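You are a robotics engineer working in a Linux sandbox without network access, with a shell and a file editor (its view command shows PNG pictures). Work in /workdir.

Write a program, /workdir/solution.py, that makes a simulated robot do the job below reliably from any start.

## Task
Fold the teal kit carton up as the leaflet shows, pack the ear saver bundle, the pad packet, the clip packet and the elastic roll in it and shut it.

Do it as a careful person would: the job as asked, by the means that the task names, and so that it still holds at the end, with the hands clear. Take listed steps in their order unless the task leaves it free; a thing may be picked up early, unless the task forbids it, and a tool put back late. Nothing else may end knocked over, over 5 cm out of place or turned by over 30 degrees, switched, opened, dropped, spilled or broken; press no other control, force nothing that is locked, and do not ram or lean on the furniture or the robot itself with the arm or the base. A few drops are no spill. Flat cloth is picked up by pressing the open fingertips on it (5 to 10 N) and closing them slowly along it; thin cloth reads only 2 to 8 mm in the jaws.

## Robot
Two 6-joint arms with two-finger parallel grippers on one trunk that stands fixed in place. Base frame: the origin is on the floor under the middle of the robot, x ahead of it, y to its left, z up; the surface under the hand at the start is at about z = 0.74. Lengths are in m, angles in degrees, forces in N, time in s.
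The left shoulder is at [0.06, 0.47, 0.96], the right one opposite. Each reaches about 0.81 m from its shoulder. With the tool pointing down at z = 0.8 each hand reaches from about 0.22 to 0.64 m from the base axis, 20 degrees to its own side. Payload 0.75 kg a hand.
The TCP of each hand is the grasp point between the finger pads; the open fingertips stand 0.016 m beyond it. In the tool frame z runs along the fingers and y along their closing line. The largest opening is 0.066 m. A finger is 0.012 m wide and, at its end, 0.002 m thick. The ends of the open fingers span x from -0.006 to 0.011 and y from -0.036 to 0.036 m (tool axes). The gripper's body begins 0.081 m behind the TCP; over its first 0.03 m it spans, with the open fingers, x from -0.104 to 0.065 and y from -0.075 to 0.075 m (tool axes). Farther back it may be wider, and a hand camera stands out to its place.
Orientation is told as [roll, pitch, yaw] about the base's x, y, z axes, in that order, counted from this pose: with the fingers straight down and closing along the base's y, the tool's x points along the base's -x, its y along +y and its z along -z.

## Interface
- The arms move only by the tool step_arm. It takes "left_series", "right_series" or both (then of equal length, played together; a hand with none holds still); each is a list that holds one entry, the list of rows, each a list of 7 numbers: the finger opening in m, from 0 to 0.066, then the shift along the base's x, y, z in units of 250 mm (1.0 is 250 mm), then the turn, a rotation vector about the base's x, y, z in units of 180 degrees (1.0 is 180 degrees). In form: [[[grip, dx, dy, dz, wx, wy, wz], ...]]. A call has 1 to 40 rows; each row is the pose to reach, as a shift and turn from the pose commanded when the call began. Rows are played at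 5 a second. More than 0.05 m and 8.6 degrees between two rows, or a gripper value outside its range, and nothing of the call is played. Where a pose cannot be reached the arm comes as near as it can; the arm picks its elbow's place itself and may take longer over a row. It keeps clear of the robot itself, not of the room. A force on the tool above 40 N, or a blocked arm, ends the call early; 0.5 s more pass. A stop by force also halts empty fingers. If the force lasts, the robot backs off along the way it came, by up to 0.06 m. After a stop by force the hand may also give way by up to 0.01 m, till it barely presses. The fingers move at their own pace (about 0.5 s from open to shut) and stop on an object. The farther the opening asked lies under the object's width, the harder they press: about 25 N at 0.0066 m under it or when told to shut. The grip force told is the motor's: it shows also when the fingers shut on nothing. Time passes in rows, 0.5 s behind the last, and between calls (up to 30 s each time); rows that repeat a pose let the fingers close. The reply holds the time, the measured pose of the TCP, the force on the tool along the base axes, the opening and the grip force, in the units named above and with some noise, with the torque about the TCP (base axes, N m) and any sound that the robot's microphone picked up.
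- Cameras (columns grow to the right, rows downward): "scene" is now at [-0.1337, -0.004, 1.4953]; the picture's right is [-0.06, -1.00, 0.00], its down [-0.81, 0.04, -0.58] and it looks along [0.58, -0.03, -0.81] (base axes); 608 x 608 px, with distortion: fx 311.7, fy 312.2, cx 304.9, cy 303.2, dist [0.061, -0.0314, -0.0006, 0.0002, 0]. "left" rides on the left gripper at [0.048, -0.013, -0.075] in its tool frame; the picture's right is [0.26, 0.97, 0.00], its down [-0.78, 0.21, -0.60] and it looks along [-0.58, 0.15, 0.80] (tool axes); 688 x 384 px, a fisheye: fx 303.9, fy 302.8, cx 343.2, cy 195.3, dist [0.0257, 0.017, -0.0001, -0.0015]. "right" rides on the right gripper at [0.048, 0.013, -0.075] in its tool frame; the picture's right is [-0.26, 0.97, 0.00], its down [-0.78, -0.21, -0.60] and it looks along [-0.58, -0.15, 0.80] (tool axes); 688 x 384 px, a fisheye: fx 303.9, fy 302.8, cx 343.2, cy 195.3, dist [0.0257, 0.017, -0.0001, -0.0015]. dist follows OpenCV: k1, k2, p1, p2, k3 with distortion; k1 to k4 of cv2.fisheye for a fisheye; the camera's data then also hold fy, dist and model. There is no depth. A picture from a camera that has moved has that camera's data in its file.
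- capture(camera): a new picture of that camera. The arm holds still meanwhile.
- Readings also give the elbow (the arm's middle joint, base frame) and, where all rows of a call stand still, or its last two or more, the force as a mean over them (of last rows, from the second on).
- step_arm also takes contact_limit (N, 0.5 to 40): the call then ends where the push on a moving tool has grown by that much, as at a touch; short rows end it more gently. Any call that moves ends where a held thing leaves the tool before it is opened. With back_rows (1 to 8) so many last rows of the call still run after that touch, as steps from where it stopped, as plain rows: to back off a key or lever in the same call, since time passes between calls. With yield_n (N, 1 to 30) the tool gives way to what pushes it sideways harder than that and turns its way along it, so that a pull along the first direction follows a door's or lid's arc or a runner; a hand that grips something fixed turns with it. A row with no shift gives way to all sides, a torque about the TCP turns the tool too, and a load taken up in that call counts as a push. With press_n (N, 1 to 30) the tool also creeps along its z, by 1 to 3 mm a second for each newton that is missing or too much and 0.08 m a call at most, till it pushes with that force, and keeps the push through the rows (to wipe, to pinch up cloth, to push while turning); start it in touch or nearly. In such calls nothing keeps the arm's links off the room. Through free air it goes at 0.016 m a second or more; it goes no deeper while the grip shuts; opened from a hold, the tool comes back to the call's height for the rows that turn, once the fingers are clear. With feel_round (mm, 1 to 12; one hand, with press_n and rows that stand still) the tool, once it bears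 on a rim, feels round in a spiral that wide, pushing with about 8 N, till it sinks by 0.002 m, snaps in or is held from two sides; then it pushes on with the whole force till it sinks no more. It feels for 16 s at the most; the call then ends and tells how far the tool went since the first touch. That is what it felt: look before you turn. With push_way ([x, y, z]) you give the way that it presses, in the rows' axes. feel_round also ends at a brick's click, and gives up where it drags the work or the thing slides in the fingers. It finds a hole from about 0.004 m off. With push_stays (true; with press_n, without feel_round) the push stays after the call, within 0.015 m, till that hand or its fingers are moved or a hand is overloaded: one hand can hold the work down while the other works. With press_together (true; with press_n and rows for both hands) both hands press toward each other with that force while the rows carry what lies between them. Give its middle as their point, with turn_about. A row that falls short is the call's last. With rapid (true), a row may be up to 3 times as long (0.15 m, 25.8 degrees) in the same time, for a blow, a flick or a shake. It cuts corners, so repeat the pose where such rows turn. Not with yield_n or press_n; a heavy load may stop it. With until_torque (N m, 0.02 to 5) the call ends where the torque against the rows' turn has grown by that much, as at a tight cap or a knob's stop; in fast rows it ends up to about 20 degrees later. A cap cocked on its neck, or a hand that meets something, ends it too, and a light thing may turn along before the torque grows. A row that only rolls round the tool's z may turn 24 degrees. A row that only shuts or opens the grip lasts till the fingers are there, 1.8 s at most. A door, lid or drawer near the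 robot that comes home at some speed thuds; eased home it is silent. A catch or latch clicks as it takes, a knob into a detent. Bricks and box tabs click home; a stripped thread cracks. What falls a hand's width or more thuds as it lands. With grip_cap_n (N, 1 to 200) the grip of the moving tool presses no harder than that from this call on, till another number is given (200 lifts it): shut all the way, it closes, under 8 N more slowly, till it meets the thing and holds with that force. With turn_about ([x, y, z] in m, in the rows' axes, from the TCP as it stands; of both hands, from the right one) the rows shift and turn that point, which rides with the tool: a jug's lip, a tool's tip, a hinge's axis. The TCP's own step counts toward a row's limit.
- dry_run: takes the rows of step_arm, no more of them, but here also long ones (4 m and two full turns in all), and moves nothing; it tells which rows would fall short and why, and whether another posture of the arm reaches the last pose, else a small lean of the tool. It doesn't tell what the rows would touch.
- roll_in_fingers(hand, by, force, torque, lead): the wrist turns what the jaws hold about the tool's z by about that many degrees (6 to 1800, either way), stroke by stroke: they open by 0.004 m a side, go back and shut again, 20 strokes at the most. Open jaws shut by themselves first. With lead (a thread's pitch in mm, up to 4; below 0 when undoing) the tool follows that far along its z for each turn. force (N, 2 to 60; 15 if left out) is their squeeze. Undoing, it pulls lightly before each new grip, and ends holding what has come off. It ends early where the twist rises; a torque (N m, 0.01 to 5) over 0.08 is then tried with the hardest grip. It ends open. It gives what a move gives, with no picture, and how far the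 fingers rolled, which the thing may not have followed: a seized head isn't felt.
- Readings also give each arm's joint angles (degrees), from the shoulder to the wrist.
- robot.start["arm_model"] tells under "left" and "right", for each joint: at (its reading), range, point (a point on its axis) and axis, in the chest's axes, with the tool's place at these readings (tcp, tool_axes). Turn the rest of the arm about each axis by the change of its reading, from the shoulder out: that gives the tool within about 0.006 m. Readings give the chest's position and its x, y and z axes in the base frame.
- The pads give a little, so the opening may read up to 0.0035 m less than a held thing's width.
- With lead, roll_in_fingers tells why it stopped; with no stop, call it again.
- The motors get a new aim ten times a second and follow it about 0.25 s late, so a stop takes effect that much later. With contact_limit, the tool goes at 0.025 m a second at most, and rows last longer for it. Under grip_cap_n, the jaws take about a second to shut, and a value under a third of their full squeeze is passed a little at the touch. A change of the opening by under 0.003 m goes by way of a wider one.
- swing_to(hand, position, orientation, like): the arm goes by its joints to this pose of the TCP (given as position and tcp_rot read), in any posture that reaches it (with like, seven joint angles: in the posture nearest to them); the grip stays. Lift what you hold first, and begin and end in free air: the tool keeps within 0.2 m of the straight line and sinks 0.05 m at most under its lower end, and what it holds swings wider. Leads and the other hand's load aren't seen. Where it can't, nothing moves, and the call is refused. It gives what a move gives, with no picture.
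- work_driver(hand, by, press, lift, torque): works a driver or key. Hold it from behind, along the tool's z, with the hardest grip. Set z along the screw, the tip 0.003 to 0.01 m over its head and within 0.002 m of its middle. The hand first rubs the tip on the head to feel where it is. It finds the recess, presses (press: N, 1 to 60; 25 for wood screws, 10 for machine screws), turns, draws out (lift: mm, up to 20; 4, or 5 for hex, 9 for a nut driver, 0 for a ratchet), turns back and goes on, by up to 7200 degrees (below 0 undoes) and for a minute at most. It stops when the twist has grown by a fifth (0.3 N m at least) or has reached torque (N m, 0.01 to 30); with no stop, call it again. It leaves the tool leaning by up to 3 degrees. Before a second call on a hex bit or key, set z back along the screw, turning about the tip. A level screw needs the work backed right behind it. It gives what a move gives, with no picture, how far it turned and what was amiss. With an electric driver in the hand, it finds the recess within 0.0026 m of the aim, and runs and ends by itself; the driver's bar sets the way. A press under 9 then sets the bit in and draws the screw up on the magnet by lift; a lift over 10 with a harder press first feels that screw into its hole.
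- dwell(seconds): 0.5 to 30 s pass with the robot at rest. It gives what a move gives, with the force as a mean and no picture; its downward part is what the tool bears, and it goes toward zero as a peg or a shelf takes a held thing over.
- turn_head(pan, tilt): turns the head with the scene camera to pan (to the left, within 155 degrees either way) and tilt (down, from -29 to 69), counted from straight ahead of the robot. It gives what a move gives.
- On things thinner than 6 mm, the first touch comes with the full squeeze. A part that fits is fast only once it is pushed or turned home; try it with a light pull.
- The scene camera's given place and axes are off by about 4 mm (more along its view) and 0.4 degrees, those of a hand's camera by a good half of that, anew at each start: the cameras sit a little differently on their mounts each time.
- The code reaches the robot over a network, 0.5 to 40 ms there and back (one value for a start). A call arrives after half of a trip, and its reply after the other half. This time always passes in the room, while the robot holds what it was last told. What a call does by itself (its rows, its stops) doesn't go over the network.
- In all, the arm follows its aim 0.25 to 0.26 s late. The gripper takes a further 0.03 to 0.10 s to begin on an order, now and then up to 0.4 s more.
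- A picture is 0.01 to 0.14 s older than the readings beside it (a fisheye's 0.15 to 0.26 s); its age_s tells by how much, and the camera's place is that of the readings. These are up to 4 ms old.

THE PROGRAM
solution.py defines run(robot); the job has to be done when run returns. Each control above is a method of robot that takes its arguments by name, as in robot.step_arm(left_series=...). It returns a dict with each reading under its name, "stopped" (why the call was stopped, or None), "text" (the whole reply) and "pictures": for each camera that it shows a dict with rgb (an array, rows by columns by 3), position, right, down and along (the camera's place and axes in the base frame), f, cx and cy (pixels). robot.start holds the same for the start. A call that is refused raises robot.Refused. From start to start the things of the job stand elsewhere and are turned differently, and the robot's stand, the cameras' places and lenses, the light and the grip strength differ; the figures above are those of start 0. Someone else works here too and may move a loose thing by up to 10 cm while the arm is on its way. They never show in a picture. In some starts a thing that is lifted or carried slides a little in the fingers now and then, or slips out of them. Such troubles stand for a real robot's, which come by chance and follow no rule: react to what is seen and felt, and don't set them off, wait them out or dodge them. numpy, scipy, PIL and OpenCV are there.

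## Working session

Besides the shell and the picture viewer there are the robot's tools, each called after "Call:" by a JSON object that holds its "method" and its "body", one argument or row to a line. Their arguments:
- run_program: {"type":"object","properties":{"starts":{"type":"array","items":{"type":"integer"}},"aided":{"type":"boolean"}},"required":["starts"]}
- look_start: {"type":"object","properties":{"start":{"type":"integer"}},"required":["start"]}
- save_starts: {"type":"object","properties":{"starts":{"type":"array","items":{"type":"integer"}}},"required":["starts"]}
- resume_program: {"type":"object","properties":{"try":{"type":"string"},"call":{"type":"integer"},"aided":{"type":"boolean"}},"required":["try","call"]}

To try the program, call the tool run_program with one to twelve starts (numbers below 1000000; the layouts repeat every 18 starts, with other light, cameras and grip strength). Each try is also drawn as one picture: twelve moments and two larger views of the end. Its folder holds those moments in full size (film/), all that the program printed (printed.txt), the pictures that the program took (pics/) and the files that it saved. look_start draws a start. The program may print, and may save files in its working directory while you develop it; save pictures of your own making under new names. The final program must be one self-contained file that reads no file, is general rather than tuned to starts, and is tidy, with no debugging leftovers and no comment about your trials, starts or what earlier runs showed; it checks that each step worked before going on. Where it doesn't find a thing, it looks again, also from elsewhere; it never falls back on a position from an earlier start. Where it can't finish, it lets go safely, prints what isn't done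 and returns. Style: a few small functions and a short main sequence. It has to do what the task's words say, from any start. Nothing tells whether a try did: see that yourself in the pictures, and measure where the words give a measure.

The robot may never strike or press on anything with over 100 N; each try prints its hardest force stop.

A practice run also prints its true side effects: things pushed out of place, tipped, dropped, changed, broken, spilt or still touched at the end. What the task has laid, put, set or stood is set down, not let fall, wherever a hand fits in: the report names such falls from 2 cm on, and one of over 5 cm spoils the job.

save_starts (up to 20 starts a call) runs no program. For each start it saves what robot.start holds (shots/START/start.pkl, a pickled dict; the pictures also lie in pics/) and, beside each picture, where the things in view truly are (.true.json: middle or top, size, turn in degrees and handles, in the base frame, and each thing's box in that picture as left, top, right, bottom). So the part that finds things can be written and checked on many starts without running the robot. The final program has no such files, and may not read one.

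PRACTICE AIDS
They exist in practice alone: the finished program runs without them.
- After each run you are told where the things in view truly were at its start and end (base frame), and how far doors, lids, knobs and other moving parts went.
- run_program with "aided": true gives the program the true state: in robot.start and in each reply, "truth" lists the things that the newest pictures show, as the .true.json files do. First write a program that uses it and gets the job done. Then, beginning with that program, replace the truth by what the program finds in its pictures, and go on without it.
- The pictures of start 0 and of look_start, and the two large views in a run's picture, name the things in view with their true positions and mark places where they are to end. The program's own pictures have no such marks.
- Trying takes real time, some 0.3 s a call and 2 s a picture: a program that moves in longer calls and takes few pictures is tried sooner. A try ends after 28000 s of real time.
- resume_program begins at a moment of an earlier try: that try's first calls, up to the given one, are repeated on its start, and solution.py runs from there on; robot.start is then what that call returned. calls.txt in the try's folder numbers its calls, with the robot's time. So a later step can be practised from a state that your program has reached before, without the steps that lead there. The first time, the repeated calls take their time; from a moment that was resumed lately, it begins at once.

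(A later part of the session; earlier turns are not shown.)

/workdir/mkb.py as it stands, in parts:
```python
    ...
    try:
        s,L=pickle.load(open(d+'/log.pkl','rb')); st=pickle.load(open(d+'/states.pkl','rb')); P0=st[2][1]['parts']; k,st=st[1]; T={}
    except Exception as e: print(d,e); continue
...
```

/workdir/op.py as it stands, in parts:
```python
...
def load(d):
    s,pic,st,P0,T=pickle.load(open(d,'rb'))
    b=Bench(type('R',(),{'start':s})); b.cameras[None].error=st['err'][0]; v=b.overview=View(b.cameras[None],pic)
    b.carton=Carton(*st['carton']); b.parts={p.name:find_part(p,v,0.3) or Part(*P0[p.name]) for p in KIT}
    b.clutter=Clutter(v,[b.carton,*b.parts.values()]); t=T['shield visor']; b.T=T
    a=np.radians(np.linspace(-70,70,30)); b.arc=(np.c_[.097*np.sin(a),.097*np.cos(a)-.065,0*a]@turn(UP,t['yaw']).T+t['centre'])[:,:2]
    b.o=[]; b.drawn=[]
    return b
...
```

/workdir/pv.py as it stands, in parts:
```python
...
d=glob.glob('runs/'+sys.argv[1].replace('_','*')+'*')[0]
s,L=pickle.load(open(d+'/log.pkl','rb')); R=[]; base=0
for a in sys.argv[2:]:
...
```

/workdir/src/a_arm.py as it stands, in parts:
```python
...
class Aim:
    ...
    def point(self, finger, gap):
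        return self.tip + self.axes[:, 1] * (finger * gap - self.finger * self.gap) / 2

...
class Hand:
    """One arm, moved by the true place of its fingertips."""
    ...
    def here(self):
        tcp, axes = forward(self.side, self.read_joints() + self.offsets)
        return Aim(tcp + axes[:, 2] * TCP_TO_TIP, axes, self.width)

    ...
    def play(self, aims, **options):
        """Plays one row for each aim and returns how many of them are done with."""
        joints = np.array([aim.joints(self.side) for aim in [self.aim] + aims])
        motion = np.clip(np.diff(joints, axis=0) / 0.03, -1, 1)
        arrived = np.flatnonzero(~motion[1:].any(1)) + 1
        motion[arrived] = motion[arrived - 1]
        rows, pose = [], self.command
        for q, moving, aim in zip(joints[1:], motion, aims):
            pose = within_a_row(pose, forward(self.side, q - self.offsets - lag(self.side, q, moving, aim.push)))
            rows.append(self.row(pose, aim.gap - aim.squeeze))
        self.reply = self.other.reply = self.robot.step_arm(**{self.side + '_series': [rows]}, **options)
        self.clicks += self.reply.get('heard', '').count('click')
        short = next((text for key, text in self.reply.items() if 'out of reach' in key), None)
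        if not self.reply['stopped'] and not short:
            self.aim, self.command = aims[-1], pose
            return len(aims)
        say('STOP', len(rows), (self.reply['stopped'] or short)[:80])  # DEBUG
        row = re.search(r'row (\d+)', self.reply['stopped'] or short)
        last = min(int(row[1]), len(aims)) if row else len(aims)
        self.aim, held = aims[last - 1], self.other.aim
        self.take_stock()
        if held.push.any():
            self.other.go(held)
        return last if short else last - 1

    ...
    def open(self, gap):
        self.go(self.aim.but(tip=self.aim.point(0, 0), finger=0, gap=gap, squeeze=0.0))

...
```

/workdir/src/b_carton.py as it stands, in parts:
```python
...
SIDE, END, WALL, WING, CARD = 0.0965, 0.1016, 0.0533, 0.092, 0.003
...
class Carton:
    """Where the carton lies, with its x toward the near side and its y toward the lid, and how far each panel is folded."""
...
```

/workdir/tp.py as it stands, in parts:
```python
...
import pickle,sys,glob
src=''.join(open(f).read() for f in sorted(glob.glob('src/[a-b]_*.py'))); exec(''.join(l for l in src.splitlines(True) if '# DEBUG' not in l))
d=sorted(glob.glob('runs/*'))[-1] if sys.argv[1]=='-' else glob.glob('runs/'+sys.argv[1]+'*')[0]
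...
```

```bash
cd /workdir && sed -n 1,335p src/e_fold.py
```

```text
# ---------------------------------------------------------------- holding and shifting the carton

def hold_down(hand, carton, along, lean, force=22):
    """Pins the carton's floor to the table, with the hand leaning out of the other one's way."""
    hand.press(carton.at(0, along, CARD), tool(toward(-UP, -Y if hand.side == 'left' else Y, lean), Y), force)
    rep(hand, 'hold')  # DEBUG


def draw(bench, along, place, within, force):
    """Draws a point of the flat blank's middle line to where it is at that place, with the right fingertips on it."""
    hand = bench.right
    for _ in range(6):
        carton = bench.survey(max(0.03, along))
        way = place.at(0, along, 0) - carton.at(0, along, 0)
        if np.linalg.norm(way) < within:
            return
        hold_down(hand, carton, along, 20 * (along < 0), force)
        hand.go(hand.aim.but(tip=hand.aim.tip + way, push=hand.aim.push + unit(way) * force / 2), step=0.008)
        rep(hand, 'slid')  # DEBUG
        hand.rise(0.02)
    raise Failed('the blank would not slide')


def side_grip(carton, side, along, lean):
    return Aim(carton.at(SIDE * side, along, 0.009), leaning(-carton.axes[:, 1], lean), 0.04)


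def take_side(hand, grip):
    hand.go(grip.moved(UP * 0.07), grip)
    return hand.shut() > 0.001


def leave_side(hand):
    hand.open(0.04)
    hand.rise(0.07)


def bring(bench, place, within):
    """Draws the carton by a side wall to a place, unless it lies within that distance of it."""
    hand = bench.right
    for _ in range(4):
        carton = bench.carton
        if carton.distance(place) < within:
            return carton
        bench.stand_by(bench.left)
        side = FAR if carton.origin[0] < 0.39 else NEAR
        if take_side(hand, side_grip(carton, side, 0.04, 25)):
            hand.go(side_grip(place, side, 0.04, 25).but(gap=0.0), step=0.012, swing=3)
            bench.carton = place.folded(carton.folds)
        leave_side(hand)
        rep(hand, 'brought')  # DEBUG
        bench.survey()
    raise Failed('the carton would not stay in its place')


# ---------------------------------------------------------------- the side walls and their ears

FLAT_PLACE, FOLDING_PLACE, PACKING_PLACE = Carton(0.422, -0.15), Carton(0.386, -0.12), Carton(0.378, -0.02)


def at_ear(carton, side, angle, roll=0, outside=0, down=0, squeeze=0.0):
    """The right hand across a back ear, with its outer fingertip so many mm outside the edge and the side wall at that angle."""
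    out, raised = carton.axes[:, 0] * side, carton.folded({('side', side): angle, ('ear', side, BACK): 0})
    tip = raised.on(('side', side), np.array([(0.148 + outside / 1000) * side, 0.118, -CARD / 2]))
    return Aim(tip, tool(toward(-UP, out, angle + roll), toward(out, UP, angle + roll) * side), 0.0482, side, -UP * down, squeeze)


def break_crease(bench, side):
    """Bends a flat side wall up by both edges of its ear, with one finger in the slit beside that."""
    hand = bench.right
    for outside in (11, 11, 14, 17, 20):
        hand.go(at_ear(bench.carton, side, 0, -6, outside).moved(UP * 0.075))
        bench.locate(hand)
        aim = partial(at_ear, bench.carton, side)
        hand.go(aim(0, -6, outside).moved(UP * 0.008), step=0.015)
        hand.go(aim(0, -6, outside, 6), step=0.002)
        table = hand.error()[2]
        hand.go(aim(0, -6, outside).moved(UP * (table + 0.002)), aim(0, -6, -3).moved(UP * table), step=0.002)
        rep(hand, 'edge %.1f' % (table * 1000))  # DEBUG
        hand.go(aim(0, 0, -3, 10), swing=2)
        hand.go(aim(0, 0, 0, 8, 0.01), wait=2, cap=200)
        held = hand.width > 0.045 and hand.grip > 15
        rep(hand, 'grip')  # DEBUG
        if held:
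            hand.go(*[aim(angle, squeeze=0.01) for angle in (15, 30, 45, 52, 52, 52, 35, 18)], swing=5)
            held = hand.width > 0.043
            rep(hand, 'bent')  # DEBUG
        hand.go(hand.aim.but(squeeze=0.0))
        hand.go(hand.aim.moved(-hand.aim.axes[:, 2] * 0.02), hand.aim.moved(UP * 0.07), step=0.008)
        rep(hand, 'free')  # DEBUG
        if held:
            bench.carton = bench.carton.folded({('side', side): 17})
            return
        bench.locate(hand, ('side', side))
        if bench.carton.folds['side', side] > 9:
            return
    raise Failed('a side wall would not bend')


class Fork:
    """The open hand astride a half-raised side wall: one fingertip pins the floor, the other works the wall's edge."""

    ALONG = 0.02

    def __init__(self, hand, carton, side):
        self.hand, self.side, self.out = hand, side, carton.axes[:, 0] * side
        self.pin = carton.at((SIDE - 0.007) * side, self.ALONG, CARD)

    def aim(self, roll, gap, force, squeeze=0.0):
        axes = tool(toward(-UP, self.out, roll), toward(self.out, UP, roll) * self.side)
        return Aim(self.pin.copy(), axes, gap, -self.side, -UP * force, squeeze)

    def above(self, height=0.075):
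        return self.aim(0, 0.066, 0).moved(UP * height)

    def follow(self):
        self.pin += self.out * ((self.hand.here().point(-self.side, self.hand.width) - self.pin) @ self.out)

    def nip(self):
        gap = min(0.06, self.hand.width - 0.006)
        self.hand.go(self.aim(0, gap, 15, gap), wait=4, cap=10)
        self.follow()
        rep(self.hand, 'nip')  # DEBUG
        return self.hand.width

    def rock(self):
        """Rocks the nipped edge up over the pinning finger and lets it spring back; tells whether the edge came along."""
        hand, aim = self.hand, self.aim
        hand.go(aim(48, hand.width, 17, 0.013), cap=14)
        rep(hand, 'top')  # DEBUG
        self.follow()
        held, gap, wide = hand.grip > 5, hand.width, min(0.066, hand.width + 0.016)
        hand.go(aim(20, gap, 14, 0.003), *[aim(12, wide, 12)] * 2, aim(0, wide, 15), cap=10)
        return held

    def close_in(self):
        """Closes the jaws on the half-raised wall while rocking it past upright; tells whether they now hold it."""
        hand, aim = self.hand, self.aim
        first, *gaps = np.linspace(0.74 * WALL, 0.006, 6)
        hand.go(*[aim(0, first, 14, 0.003)] * 3, aim(25, first, 15, 0.006),
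                *[aim(min(46, 32 + 7 * i), gap, 14, 0.004) for i, gap in enumerate(gaps)],
                aim(46, CARD, 12, CARD), wait=3, cap=27)
        rep(hand, 'face')  # DEBUG
        self.follow()
        hand.go(aim(0, CARD, 4, CARD))
        return hand.holds_card()

    def take(self):
        """Works the wall up until the jaws hold it upright; tells whether they do."""
        self.hand.go(self.above(0.008), step=0.015)
        self.hand.go(self.aim(0, 0.066, 13), step=0.002)
        self.pin[2] += self.hand.error()[2]
        for _ in range(4):
            gap = self.nip()
            if gap < 0.7 * WALL:
                break
            if not self.rock() and gap > 0.8 * WALL:
                return False
        return gap > 0.001 and self.close_in()

    def carry(self, place):
        self.out = place.axes[:, 0] * self.side
        self.pin[:2] = place.at((SIDE - CARD / 2) * self.side, self.ALONG, 0)[:2]
        self.hand.go(self.aim(0, CARD, 2, CARD), step=0.012, swing=3)
        rep(self.hand, 'carried')  # DEBUG

    def let_go(self):
        gaps = np.minimum(self.hand.width + np.array([0.01, 0.02, 0.032]), 0.066)
        self.hand.go(*[self.aim(0, gap, 4) for gap in gaps], self.aim(0, gaps[-1], 0).moved(UP * 0.008))

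    def crease(self):
        """Steps back from the wall and presses it nearly flat, so that it springs back to upright."""
        hand, aim = self.hand, self.aim
        self.pin -= self.out * (WALL - 0.007)
        hand.go(self.above(0.008))
        hand.go(aim(0, 0.066, 15), step=0.003)
        stages = [aim(roll, gap / 1000, 15) for roll, gap in [(0, 60), (3, 54), (10, 50), (22, 47), (34, 43)]]
        stages += [aim(44, gap, 15) for gap in np.linspace(0.039, 0.018, 6)]
        hand.go(*stages, wait=22, cap=14)
        rep(hand, 'over')  # DEBUG
        hand.go(*stages[::-1], stages[0].moved(UP * 0.003))


def stand_up(bench, side, place):
    """Folds a side wall up, draws the carton by it to a place and creases the wall there, until it is seen to stand."""
    hand, wall = bench.right, ('side', side)
    for _ in range(8):
        hand.go(Fork(hand, bench.carton, side).above())
        if bench.locate(hand, wall) > 0.03:
            continue
        if bench.carton.folds[wall] > 77:
            return
        fork = Fork(hand, bench.carton, side)
        held = fork.take()
        if held:
            fork.carry(place)
            bench.carton = place.folded({**bench.carton.folds, wall: 85})
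        fork.let_go()
        if held:
            fork.crease()
        hand.rise(0.07)
        rep(hand, 'rest')  # DEBUG
    raise Failed('a side wall would not stand')


def fold_sides(bench):
    draw(bench, -0.085, FLAT_PLACE, 0.01, 12)
    hold_down(bench.left, bench.carton, -0.085, 35, 11)
    draw(bench, 0.14, FLAT_PLACE, 0.012, 19)
    bench.left.go(bench.left.aim.but(push=-UP * 22))
    for side in (FAR, NEAR):
        break_crease(bench, side)
    bench.left.rise()
    bench.stand_by(bench.left)
    stand_up(bench, NEAR, Carton(0.378, -0.16, 178))
    stand_up(bench, FAR, FOLDING_PLACE)


# The inner fingertip's way at an ear: mm inward from its crease and along the side wall, and the gap. First the outer
# finger bends the ear square; then the inner one gets behind it and pinches it against the side wall.
BEND = [(34, 40, 62), (62, 42, 62), (80, 38, 62), (94, 27, 62), (101, 12, 62), (101, 0, 62)]
PINCH = [(92, 30, 62), (72, 54, 62), (24, 54, 62), (30, 32, 62), (38, 18, 62), (42, 5, 62), (41, -10, 56), (35, -22, 44),
         (26, -27, 31), (16, -28, 19), (5, -28, 5)]


def fold_ear(bench, hand, side, end):
    """Folds an ear so far round that it springs back to square, or at the front, where it must not stand inward, to less."""
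    ear = 'ear', side, end

    def aims(way):
        return [Aim(bench.carton.at((98.3 - across) * side / 1000, (98.3 + along) * end / 1000, 0.018),
                    leaning(-bench.carton.axes[:, 1] * end, 35), gap / 1000, -side * end) for across, along, gap in way]

    for _ in range(3):
        bend, pinch = aims(BEND), aims(PINCH if end == BACK else PINCH[:-1])
        hand.go(bend[0].moved(UP * 0.065), bend[0])
        hand.go(*bend[1:], *pinch, step=0.012, wait=2, cap=27)
        rep(hand, 'ear over')  # DEBUG
        hand.go(*pinch[:3:-1], pinch[3].moved(UP * 0.075))
        rep(hand, 'ear rest')  # DEBUG
        bench.carton = bench.carton.folded({ear: 88})
        bench.locate(hand, ear)
        if bench.carton.folds[ear] > 68:
            return
    raise Failed('an ear would not fold')


def fold_ears(bench):
    for hand, end in ((bench.right, BACK), (bench.left, FRONT)):
        carton = bring(bench, FOLDING_PLACE, 0.02 if end == BACK else 0.035)
        hand.go(Aim(carton.at(0, 0.17 * end, 0.1), leaning(-carton.axes[:, 1] * end, 25), 0.066))
        hold_down(hand.other, carton, -0.05 * end, 27)
        bench.locate(hand)
        for side in (FAR, NEAR):
            fold_ear(bench, hand, side, end)
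        hand.other.rise()


# ---------------------------------------------------------------- the front wall

def astride_front(carton, ahead, height, lean, gap, pitch=0, down=0, squeeze=0):
    """The left hand across the front wall, with its inner fingertip so many mm outside the crease and over the table."""
    out = -carton.axes[:, 1]
    axes = tool(toward(-UP, -out, lean), toward(out, -UP, lean)) @ turn(Y, -pitch)
    return Aim(carton.at(0.01, -END - ahead / 1000, height / 1000), axes, gap / 1000, -1, -UP * down, squeeze / 1000)


def front_grip(carton, down=3, lean=0):
    return astride_front(carton, -8.3, 14, lean, 10 - 0.8 * min(lean, 0), 15, down, 30)


def get_under_front(bench):
    """Lifts the carton by a side wall and slides the left fingers under the front panels; tells whether they are there."""
    left, right = bench.hands
    left.go(astride_front(bench.carton, 130, 80, 42, 0))
    bench.survey()
    carton = bring(bench, FOLDING_PLACE, 0.035)
    held = take_side(right, side_grip(carton, NEAR, -0.04, 0))
    if held:
        right.go(right.aim.moved(UP * 0.036), step=0.007)
        left.go(*[astride_front(carton, *stage, 42, 0) for stage in [(135, 60), (135, 30), (125, 6), (96, 6)]])
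        rep(left, 'under')  # DEBUG
        right.go(right.aim.moved(-UP * 0.033), step=0.007)
    leave_side(right)
    return bench.locate(right) < 0.015 and held


# The inner fingertip's way at the front wall: mm outside the crease and over the table, lean, gap, pitch and push.
# The shut fingers first curl the wall's narrow top, since a crease gives the more easily the farther it has been.
# Then the outer finger lifts the wall, and the inner one rolls the rest down inside it.
CURL = [(94, 26, 45, 0), (84, 42, 36, 0), (66, 48, 18, 0), (48, 50, 15, 0), (28, 44, 15, 0), (80, 60, 40, 0)]
LIFT = [(78, 80, 50, 66), (26, 53, 50, 66, 0, 3), (5, 53, 50, 66, 0, 3), (-3, 70, 50, 66), (-14, 90, 56, 66), (66, 108, 50, 66)]
ROLL = [(72, 50, 45, 0), (52, 46, 45, 0), (38, 56, 45, 26), (22, 58, 45, 50), (7, 60, 45, 48), (-7, 69, 45, 48), (-23, 76, 45, 51, 5),
        (-38, 73, 44, 56, 10), (-44, 58, 27, 51, 15, 3), *[(-44, 44, 15, 45, 15, 10)] * 3, (-37, 30, 5, 36, 15, 8),
        (-26, 20, 0, 26, 15, 2), (-17, 16, 0, 18, 15)]


def roll_front_wall(bench):
    """Lifts the front panels over the ears and rolls them down inside; the left hand keeps them pinched."""
    left, right = bench.hands
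    for _ in range(4):
        if not get_under_front(bench):
            continue
        carton = bench.carton
        hold_down(right, carton, 0.04, 28, 25)
        left.go(*[astride_front(carton, *stage) for stage in CURL + LIFT + ROLL], step=0.008, swing=4, cap=200)
        rep(left, 'rolled')  # DEBUG
        left.go(*[front_grip(carton, 0)] * 3, front_grip(carton, -6, 10), step=0.004, swing=3, wait=3)
        rep(left, 'pinch')  # DEBUG
        right.rise(0.1)
        if 0.006 < left.width < 0.02:
            bench.carton = PACKING_PLACE.folded({**carton.folds, 'front': 90, 'top': 80, 'inner': 100})
            return left.go(front_grip(bench.carton), step=0.012, swing=3)
        left.go(*[astride_front(carton, -30, height, 0, 66, 15) for height in (14, 120)])
        bench.locate(left, 'front', 'top', 'inner')
    raise Failed('the front wall would not roll over')


def lock_tabs(bench):
    """Sets the side walls upright, which lowers their ears, and shears the doubled wall until its tabs click home."""
    left, right = bench.hands
    for lean in (-12, -16, -20, -16, -20):
        bench.locate(right)
        carton = bench.carton = bench.carton.folded({('side', NEAR): 90, ('side', FAR): 90})
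        left.go(astride_front(carton, -10, 12, 0, 13, 15))
        for side in (FAR, NEAR):
            take_side(right, side_grip(carton, side, 0.04, 25))
            right.go(right.aim.but(push=-UP * 10, axes=turn(carton.axes[:, 1], side * lean / 4) @ right.aim.axes))
            leave_side(right)
            rep(right, 'squared')  # DEBUG
        left.go(front_grip(carton), wait=3, cap=200)
        left.go(front_grip(carton, 12, lean), swing=3)
        rep(left, 'shear')  # DEBUG
```

```bash
cd /workdir && diff old/src_0850/e_fold.py src/e_fold.py; for d in runs/108_*; do echo $d $(grep -c rolled $d/out.txt) $(grep -m1 -B2 rolled $d/out.txt | cut -c1-75| tr '\n' '|') $(grep -m1 pinch $d/out.txt | cut -c1-80); done; grep -n "ear rest" runs/108_start109/out.txt runs/101_start109/out.txt runs/108_start111/out.txt
```

```text
294,296c294,297
< LIFT = [(78, 80, 50, 66), (26, 53, 50, 66, 0, 3), (5, 53, 50, 66, 0, 3), (-2, 70, 50, 66), (-10, 90, 56, 66), (-22, 106, 65, 66)]
< ROLL = [(-34, 88, 52, 60, 5), (-38, 73, 44, 56, 10), (-44, 58, 27, 51, 15, 3), *[(-44, 44, 15, 45, 15, 10)] * 3,
<         (-37, 30, 5, 36, 15, 8), (-26, 20, 0, 26, 15, 2), (-17, 16, 0, 18, 15)]
---
> LIFT = [(78, 80, 50, 66), (26, 53, 50, 66, 0, 3), (5, 53, 50, 66, 0, 3), (-3, 70, 50, 66), (-14, 90, 56, 66), (66, 108, 50, 66)]
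> ROLL = [(72, 50, 45, 0), (52, 46, 45, 0), (38, 56, 45, 26), (22, 58, 45, 50), (7, 60, 45, 48), (-7, 69, 45, 48), (-23, 76, 45, 51, 5),
>         (-38, 73, 44, 56, 10), (-44, 58, 27, 51, 15, 3), *[(-44, 44, 15, 45, 15, 10)] * 3, (-37, 30, 5, 36, 15, 8),
>         (-26, 20, 0, 26, 15, 2), (-17, 16, 0, 18, 15)]
runs/108_start108 1 217 see 379,-129/179.1 err -5,1/-0.9|219 hold r e0,-1,0 F16 g0.0/25 iw=2 rs=88 wt=3 fw=6 C383,-131,741/180/0|222 rolled l e1,-7,10 F0 g19.8/11 iw=64 rs=90 rfe=90 wt=96 fw=89 lfe=90 ls=| 223 pinch l e1,-7,15 F3 g11.2/30 iw=108 wt=70
runs/108_start109 4 STOP 40 stopped in row 38 (left hand): the force on the tool passed its lim|STOP 20 stopped in row 15 (left hand): the force on the tool passed its lim|334 rolled l e5,0,4 F0 g17.7/0 lfe=96 fw=5 iw=8 wt=150 rfe=97 C384,-141,741| 335 pinch l e2,-5,11 F0 g0.0/26 fw=6 rs=85 rfe=99 C383,-138,741/177/0
runs/108_start110 1 289 hold r e2,-1,1 F18 g0.0/26 rs=88 fw=6 wt=3 iw=2 C371,-128,741/179/0|STOP 40 stopped in row 39 (left hand): the force on the tool passed its lim|295 rolled l e1,-4,11 F0 g19.8/9 rs=91 rfe=90 fw=89 wt=97 iw=62 ls=91 lfe=9| 296 pinch l e1,-4,14 F2 g12.2/34 wt=72 iw=102
runs/108_start111 1 257 see 378,-126/180.2 err -2,2/0.2|259 hold r e-2,-1,-1 F15 g0.0/23 rs=88 fw=6 iw=2 wt=3 C379,-129,741/180/0|262 rolled l e1,-4,9 F0 g20.0/11 rs=90 fw=89 iw=63 ls=90 rfe=90 wt=97 lfe=9| 263 pinch l e1,-6,13 F2 g12.6/29 iw=100 wt=73
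runs/108_start112 2 233 hold r e0,0,0 F17 g0.0/0 fw=6 wt=3 iw=2 rs=88 C381,-128,741/180/0|STOP 15 stopped in row 14 (left hand): the force on the tool passed its lim|240 rolled l e4,-16,43 F23 g17.5/0 ls=90 lfe=89 fw=87 wt=96 rs=90 rfe=89 C3| 241 pinch l e5,-19,44 F17 g0.0/26 fw=90 iw=6
runs/108_start113 2 258 hold r e0,-1,0 F12 g0.0/0 iw=3 wt=3 fw=6 rs=87 C372,-138,741/178/0|STOP 14 stopped in row 12 (left hand): the force on the tool passed its lim|265 rolled l e7,-16,43 F17 g17.3/0 iw=4 wt=96 fw=86 rfe=89 rs=90 ls=90 lfe=| 266 pinch l e7,-15,44 F16 g0.0/25 wt=97 fw=90
runs/108_start115 1 219 see 370,-130/180.1 err 0,2/0.1|221 hold r e0,-1,0 F22 g0.0/0 rs=86 fw=6 wt=3 iw=2 C370,-133,741/180/0|224 rolled l e2,-4,8 F3 g20.8/12 rs=90 rfe=90 fw=90 wt=97 iw=62 ls=90 lfe=9| 225 pinch l e2,-4,12 F2 g11.4/28 wt=70 iw=107
runs/108_start116 2 STOP 15 stopped in row 12 (left hand): the force on the tool passed its lim|STOP 9 stopped in row 8 (left hand): the force on the tool passed its limit|281 rolled l e5,-18,43 F21 g17.4/0 rs=90 fw=87 rfe=89 wt=96 ls=90 iw=8 lfe=| 282 pinch l e6,-18,44 F19 g0.0/25 fw=91
runs/108_start119 1 238 see 369,-134/179.5 err -1,-8/-1.5 ls=77(83)|240 hold r e-1,-1,-2 F16 g0.0/17 fw=6 wt=3 iw=2 rs=87 C370,-127,741/181/0|243 rolled l e-2,-4,6 F0 g22.0/19 fw=90 rfe=90 wt=97 iw=62 rs=90 lfe=90 ls=| 244 pinch l e-2,-7,10 F0 g19.4/18 wt=93 iw=69
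runs/108_start120 1 268 see 382,-129/179.5 err 2,-1/-0.5|270 hold r e0,-1,0 F16 g0.0/25 rs=88 fw=6 wt=3 iw=3 C379,-130,741/180/0|273 rolled l e1,-7,9 F0 g19.5/11 rfe=90 rs=90 fw=89 wt=95 iw=66 lfe=90 ls=9| 274 pinch l e1,-7,13 F1 g10.9/32 wt=69 iw=109
runs/108_start122 1 253 see 377,-130/180.2 err -3,-2/-0.8|255 hold r e-1,-2,0 F20 g0.0/18 fw=6 wt=3 iw=2 rs=87 C379,-130,741/181/0|258 rolled l e5,-3,15 F10 g19.8/8 fw=90 wt=98 iw=59 rfe=90 rs=90 lfe=90 ls=| 259 pinch l e5,-6,19 F2 g17.3/17 fw=89 wt=96 iw=64
runs/108_start123 2 219 see 378,-128/180.0 err -2,2/0.0|221 hold r e-3,-2,-1 F20 g0.0/21 iw=2 fw=6 wt=3 rs=88 C380,-132,741/180/0|224 rolled l e4,-17,42 F19 g17.4/0 lfe=101 iw=0 fw=90 wt=90 rfe=103 ls=89 C| 225 pinch l e5,-18,43 F17 g0.0/26 lfe=99 iw=4 wt=96 rfe=100 rs=92 ls=91
runs/108_start109/out.txt:113:284 ear rest r e0,-1,-1 F-2 g61.9/0 lbe=93 ls=83 
runs/108_start109/out.txt:116:289 ear rest r e1,0,0 F-4 g62.3/0 rbe=91 rs=86 
runs/108_start109/out.txt:121:300 ear rest l e0,0,-1 F-1 g61.7/0 lfe=81 
runs/108_start109/out.txt:124:305 ear rest l e0,1,-3 F-2 g62.1/0 rfe=80 
runs/101_start109/out.txt:118:288 ear rest r e0,0,-1 F-1 g62.3/0 lbe=93 ls=83 
runs/101_start109/out.txt:121:293 ear rest r e1,0,-1 F-2 g62.1/0 rbe=92 rs=86 
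runs/101_start109/out.txt:126:304 ear rest l e0,-1,-2 F0 g61.6/0 ls=84 lfe=83 
runs/101_start109/out.txt:129:309 ear rest l e-1,0,-2 F-1 g61.6/0 rs=86 rfe=80 
runs/108_start111/out.txt:82:219 ear rest r e0,0,-1 F-4 g62.2/0 ls=83 lbe=93 
runs/108_start111/out.txt:85:224 ear rest r e-1,-2,-2 F-6 g61.6/0 rbe=93 
runs/108_start111/out.txt:90:235 ear rest l e-1,0,0 F-1 g62.2/0 lfe=80 
runs/108_start111/out.txt:93:240 ear rest l e1,-2,0 F-2 g61.8/0 rfe=82 
```

```bash
cd /workdir && cat > rl.py <<'EOF'
"""rl.py run a b [base]: left fingertips (outside front crease, height) and true angles per call"""
import pickle,sys,glob
src=''.join(open(f).read() for f in sorted(glob.glob('src/[a-b]_*.py'))); exec(''.join(l for l in src.splitlines(True) if '# DEBUG' not in l))
d=glob.glob('runs/'+sys.argv[1].replace('_','*')+'*')[0]
s,L=pickle.load(open(d+'/log.pkl','rb')); st=pickle.load(open(d+'/states.pkl','rb'))['end'][1]
h=Hand.__new__(Hand); h.side='left'; h.offsets=st['off'][0]; c=None; base=int(sys.argv[4]) if sys.argv[4:] else 0
for i,(n,k,r) in enumerate(L,1+base):
    if 'belief' in r: c=Carton(*r['belief'][0][1])
    if n=='step_arm' and int(sys.argv[2])<=i<=int(sys.argv[3]):
        h.reply=r; a=h.here(); T={''.join(w[0] for w in t['name'].split()[3:]):t for t in r.get('truth',[]) if t['name'].startswith('teal')}
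        P=[((a.point(f,h.width)-c.origin)@c.axes*1000) for f in(-1,1)]
        print(i,*['(%.0f,%.0f)'%(-p[1]-END*1000,p[2]) for p in P],r['left_contact_force'],*['%s=%.0f'%(k,T[k]['now']) for k in('fw','wt','iw','lfe','rfe') if k in T],'dy%.0f z%.0f'%((T['']['centre'][1]-c.origin[1])*1000,T['']['centre'][2]*1000-741) if '' in T else '',(r['stopped'] or '')[:18],(r['stopped'] or '')[75:130])
EOF
python3 rl.py 108_109 324 335; python3 rl.py 108_109 390 394; echo; python3 rl.py 108_113 258 266; echo;  python3 rl.py 108_111 259 263; echo; grep -n "hold r\|rolled" runs/101_start109/out.txt | tail -3
```

```text
324 (101,7) (101,7) [-0.5, 1.3, -1.8] fw=6 wt=3 iw=3 lfe=81 rfe=80 dy-3 z0  
325 (4,55) (48,5) [-0.8, 3.4, -10.7] fw=4 wt=46 iw=3 lfe=81 rfe=80 dy-5 z0  
326 (-27,81) (9,45) [3.3, -3.1, 0.2] fw=34 wt=111 iw=6 lfe=96 rfe=94 dy-11 z0 stopped in row 38   N (the readings are from after the stop); the commande
329 (-26,81) (11,45) [0.8, 2.8, -1.8] fw=32 wt=110 iw=6 lfe=87 rfe=82 dy-11 z0  
330 (-28,44) (13,38) [9.0, -16.4, 0.1] fw=22 wt=119 iw=6 lfe=91 rfe=87 dy-12 z0 stopped in row 15   N (the readings are from after the stop); the commande
333 (-24,45) (13,40) [-2.4, 4.0, -0.1] fw=23 wt=116 iw=6 lfe=87 rfe=83 dy-13 z0  
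334 (-17,20) (1,20) [11.4, -18.2, -0.3] fw=5 wt=150 iw=8 lfe=96 rfe=97 dy-13 z0  
335 (-8,24) (-8,24) [0.9, -4.6, 0.2] fw=6 wt=150 iw=8 lfe=98 rfe=99 dy-10 z0  
390 (96,7) (96,7) [2.0, -0.6, -1.6] fw=9 wt=91 iw=3 lfe=81 rfe=81 dy0 z0  
391 (2,59) (45,9) [1.2, 1.1, -11.4] fw=14 wt=95 iw=3 lfe=81 rfe=81 dy0 z0  
392 (-40,60) (4,34) [-7.4, 15.1, 4.7] fw=14 wt=139 iw=6 lfe=96 rfe=96 dy-2 z0  
393 (-18,19) (-1,19) [0.4, -0.6, -0.5] fw=6 wt=156 iw=8 lfe=105 rfe=107 dy-2 z0  
394 (-11,24) (-11,24) [0.0, -1.6, -1.7] fw=9 wt=145 iw=5 lfe=95 rfe=96 dy-2 z0  

258 (105,8) (105,8) [-1.0, 1.6, 0.4] fw=6 wt=3 iw=3 lfe=79 rfe=81 dy-10 z0  
259 (5,54) (49,4) [-0.6, 4.1, -10.5] fw=4 wt=47 iw=3 lfe=79 rfe=81 dy-12 z0  
260 (-50,86) (-8,59) [-9.0, 15.2, 18.2] fw=85 wt=71 iw=2 lfe=100 rfe=95 dy-17 z0  
261 (-34,60) (-15,59) [7.3, -18.4, 5.8] fw=91 wt=82 iw=4 lfe=105 rfe=101 dy-17 z0 stopped in row 12   N (the readings are from after the stop); the commande
264 (-35,61) (-14,60) [-0.2, 0.9, -1.8] fw=89 wt=81 iw=5 lfe=97 rfe=94 dy-17 z0  
265 (-33,59) (-16,57) [-4.7, 8.7, 17.7] fw=86 wt=96 iw=4 lfe=91 rfe=89 dy-17 z0  
266 (-19,56) (-19,56) [-6.4, 10.0, 16.5] fw=90 wt=97 iw=6 lfe=90 rfe=90 dy-17 z0  

259 (106,6) (106,6) [0.3, 1.0, -1.2] fw=6 wt=3 iw=2 lfe=80 rfe=81 dy-3 z0  
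260 (6,53) (50,3) [-0.9, 4.9, -9.2] fw=5 wt=48 iw=3 lfe=80 rfe=81 dy-5 z0  
261 (-42,65) (2,39) [-7.0, 15.0, 7.7] fw=88 wt=72 iw=10 lfe=105 rfe=98 dy-5 z0  
262 (-22,25) (-2,25) [-10.1, 23.5, 0.4] fw=89 wt=97 iw=63 lfe=90 rfe=90 dy-5 z0  
263 (-15,27) (-3,25) [-2.8, 0.9, 2.8] fw=89 wt=73 iw=100 lfe=90 rfe=90 dy-6 z0  

123:299 hold r e0,-1,-1 F14 g0.0/0 
135:328 hold r e1,-1,-1 F16 g0.0/0 fw=6 rs=88 iw=3 wt=3 C380,-133,741/181/0
136:330 rolled l e-2,-6,8 F4 g20.3/16 ls=90 lfe=90 fw=89 rs=90 iw=64 wt=96 rfe=90 
```

```bash
cd /workdir && for s in 108 110 112 113 115 116 119 120 122 123; do d=runs/108_start$s; awk '/== mark 5/{f=1} /== mark 6/{f=0} f' $d/out.txt | grep -B1 "hold r" | grep -v "^--" | cut -c1-60 | paste - - | while read l; do echo "$s $l" | cut -c1-110; n=$(echo "$l" | grep -o "[0-9]* hold" | cut -d' ' -f1); python3 rl.py 108_$s $((n+1)) $((n+3)) | cut -c5-85 | sed 's/lfe.*dy/dy/' | tr '\n' '|'; echo; done; done
```

```text
108 217 see 379,-129/179.1 err -5,1/-0.9	219 hold r e0,-1,0 F16 g0.0/25 iw=2 rs=88 wt=3 fw=6 C383,-13
(7,55) (50,5) [-1.0, 7.6, -10.5] fw=3 wt=47 iw=3 dy-3 z0  |(-43,66) (1,39) [-7.9, 14.8, 8.3] fw=85 wt=76 iw=10 dy-4 z0  |(-25,26) (-5,26) [3.4, -7.4, 0.9] fw=89 wt=96 iw=64 dy-5 z0  |
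110 287 see 377,-127/178.4 err 6,-1/-0.6	289 hold r e2,-1,1 F18 g0.0/26 rs=88 fw=6 wt=3 iw=2 C371,-12
(22,52) (64,2) [2.5, -4.9, -1.4] fw=0 wt=48 iw=2 dy-2 z0 stopped in|
112 231 see 379,-125/179.1 err -2,1/-0.9	233 hold r e0,0,0 F17 g0.0/0 fw=6 wt=3 iw=2 rs=88 C381,-128,
(5,56) (49,6) [-0.1, 7.2, -10.5] fw=4 wt=47 iw=3 dy-4 z0  |(-51,86) (-9,59) [-9.6, 15.1, 18.7] fw=87 wt=61 iw=3 dy-10 z0  |(-34,60) (-15,59) [3.2, -9.5, 5.4] fw=91 wt=81 iw=6 dy-10 z0 stop|
112 258 see 381,-131/178.4 err -6,-1/-0.6	260 hold r e-1,-1,0 F22 g0.0/0 rs=88 rfe=85 C387,-130,741/17
(2,61) (44,11) [-0.2, 3.4, -7.7] fw=80 wt=62 iw=3 dy1 z0  |(-41,62) (3,36) [-7.4, 16.5, 7.1] fw=91 wt=74 iw=11 dy1 z0  |(-22,23) (-1,23) [3.0, -9.0, 3.1] fw=90 wt=97 iw=62 dy0 z0  |
113 256 see 377,-128/178.6 err 5,8/0.6	258 hold r e0,-1,0 F12 g0.0/0 iw=3 wt=3 fw=6 rs=87 C372,-138
(5,54) (49,4) [-0.6, 4.1, -10.5] fw=4 wt=47 iw=3 dy-12 z0  |(-50,86) (-8,59) [-9.0, 15.2, 18.2] fw=85 wt=71 iw=2 dy-17 z0  |(-34,60) (-15,59) [7.3, -18.4, 5.8] fw=91 wt=82 iw=4 dy-17 z0 sto|
113 283 see 382,-140/178.0 err 7,7/1.0 fw=70(50) wt=1(55)	285 hold r e-1,1,-1 F18 g0.0/24 rfe=85 rs=87 C375,-1
(1,62) (43,12) [-0.3, 3.4, -7.0] fw=79 wt=61 iw=3 dy-7 z0  |(-41,62) (3,36) [-9.4, 18.9, 6.9] fw=91 wt=70 iw=14 dy-7 z0  |(-22,24) (-0,24) [0.3, -3.7, -0.2] fw=90 wt=97 iw=61 dy-8 z0  |
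115 219 see 370,-130/180.1 err 0,2/0.1	221 hold r e0,-1,0 F22 g0.0/0 rs=86 fw=6 wt=3 iw=2 C370,-133
(5,54) (48,4) [0.3, 7.4, -9.3] fw=6 wt=49 iw=2 dy-4 z0  |(-42,65) (2,38) [-6.2, 14.5, 6.9] fw=90 wt=72 iw=9 dy-4 z0  |(-22,24) (-1,24) [9.2, -22.8, 3.4] fw=90 wt=97 iw=62 dy-4 z0  |
116 268 see 379,-124/180.0 err 6,1/-0.0	270 hold r e1,0,0 F16 g0.0/26 rs=87 fw=6 wt=3 iw=3 C373,-126
(4,57) (47,7) [0.1, 4.4, -9.4] fw=4 wt=45 iw=3 dy-3 z0  |(-50,84) (-8,56) [-8.4, 14.4, 18.1] fw=89 wt=51 iw=9 dy-7 z0  |(-40,60) (-12,57) [5.9, -16.1, 4.7] fw=91 wt=71 iw=18 dy-7 z0 stopp|
116 308 see 387,-122/179.5 err 1,-2/0.5 fw=70(50) wt=20(56) iw=-	310 hold r e-1,-1,0 F20 g0.0/0 rs=87 rfe=84 C
(2,62) (44,12) [-0.7, 4.4, -7.6] fw=76 wt=64 iw=6 dy2 z0  |(-42,64) (2,38) [-8.4, 17.2, 8.0] fw=91 wt=66 iw=16 dy2 z0  |(-23,22) (-1,21) [0.7, -7.4, 3.5] fw=90 wt=97 iw=61 dy1 z0  |
119 238 see 369,-134/179.5 err -1,-8/-1.5 ls=77(83)	240 hold r e-1,-1,-2 F16 g0.0/17 fw=6 wt=3 iw=2 rs=87 C370
(6,55) (50,6) [-1.3, 8.4, -10.0] fw=8 wt=50 iw=2 dy6 z0  |(-42,65) (2,38) [-7.2, 15.4, 7.3] fw=91 wt=72 iw=9 dy6 z0  |(-23,22) (-1,21) [-1.8, 0.5, 0.5] fw=90 wt=97 iw=62 dy6 z0  |
120 268 see 382,-129/179.5 err 2,-1/-0.5	270 hold r e0,-1,0 F16 g0.0/25 rs=88 fw=6 wt=3 iw=3 C379,-13
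(5,55) (49,5) [-0.3, 6.4, -10.2] fw=3 wt=47 iw=2 dy-3 z0  |(-42,67) (1,40) [-7.1, 12.6, 8.2] fw=84 wt=76 iw=9 dy-4 z0  |(-24,25) (-5,25) [-0.5, -0.3, -0.9] fw=89 wt=95 iw=66 dy-4 z0  |
122 253 see 377,-130/180.2 err -3,-2/-0.8	255 hold r e-1,-2,0 F20 g0.0/18 fw=6 wt=3 iw=2 rs=87 C379,-1
(7,56) (50,7) [-3.4, 9.2, -7.6] fw=8 wt=51 iw=1 dy-0 z0  |(-43,65) (1,38) [-6.8, 13.5, 8.5] fw=92 wt=73 iw=8 dy-1 z0  |(-21,31) (-2,30) [5.4, -9.5, 10.0] fw=90 wt=98 iw=59 dy-1 z0  |
123 219 see 378,-128/180.0 err -2,2/0.0	221 hold r e-3,-2,-1 F20 g0.0/21 iw=2 fw=6 wt=3 rs=88 C380,-
(6,54) (50,5) [3.2, 3.4, -9.6] fw=3 wt=47 iw=3 dy-4 z0  |(-48,85) (-6,57) [-9.7, 18.6, 17.5] fw=80 wt=89 iw=0 dy-9 z0  |(-34,58) (-16,57) [-2.4, 1.8, 19.0] fw=90 wt=90 iw=0 dy-9 z0  |
123 242 see 384,-138/180.7 err -2,1/-0.3	244 hold r e0,-2,-1 F18 g0.0/0 rfe=86 rs=88 C386,-139,741/18
(2,61) (45,11) [-1.7, 3.8, -8.0] fw=77 wt=61 iw=4 dy-1 z0  |(-41,61) (3,35) [-8.7, 18.6, 7.2] fw=91 wt=74 iw=10 dy-1 z0  |(-21,28) (-2,28) [-1.1, 0.7, 2.7] fw=90 wt=97 iw=61 dy-2 z0  |
```

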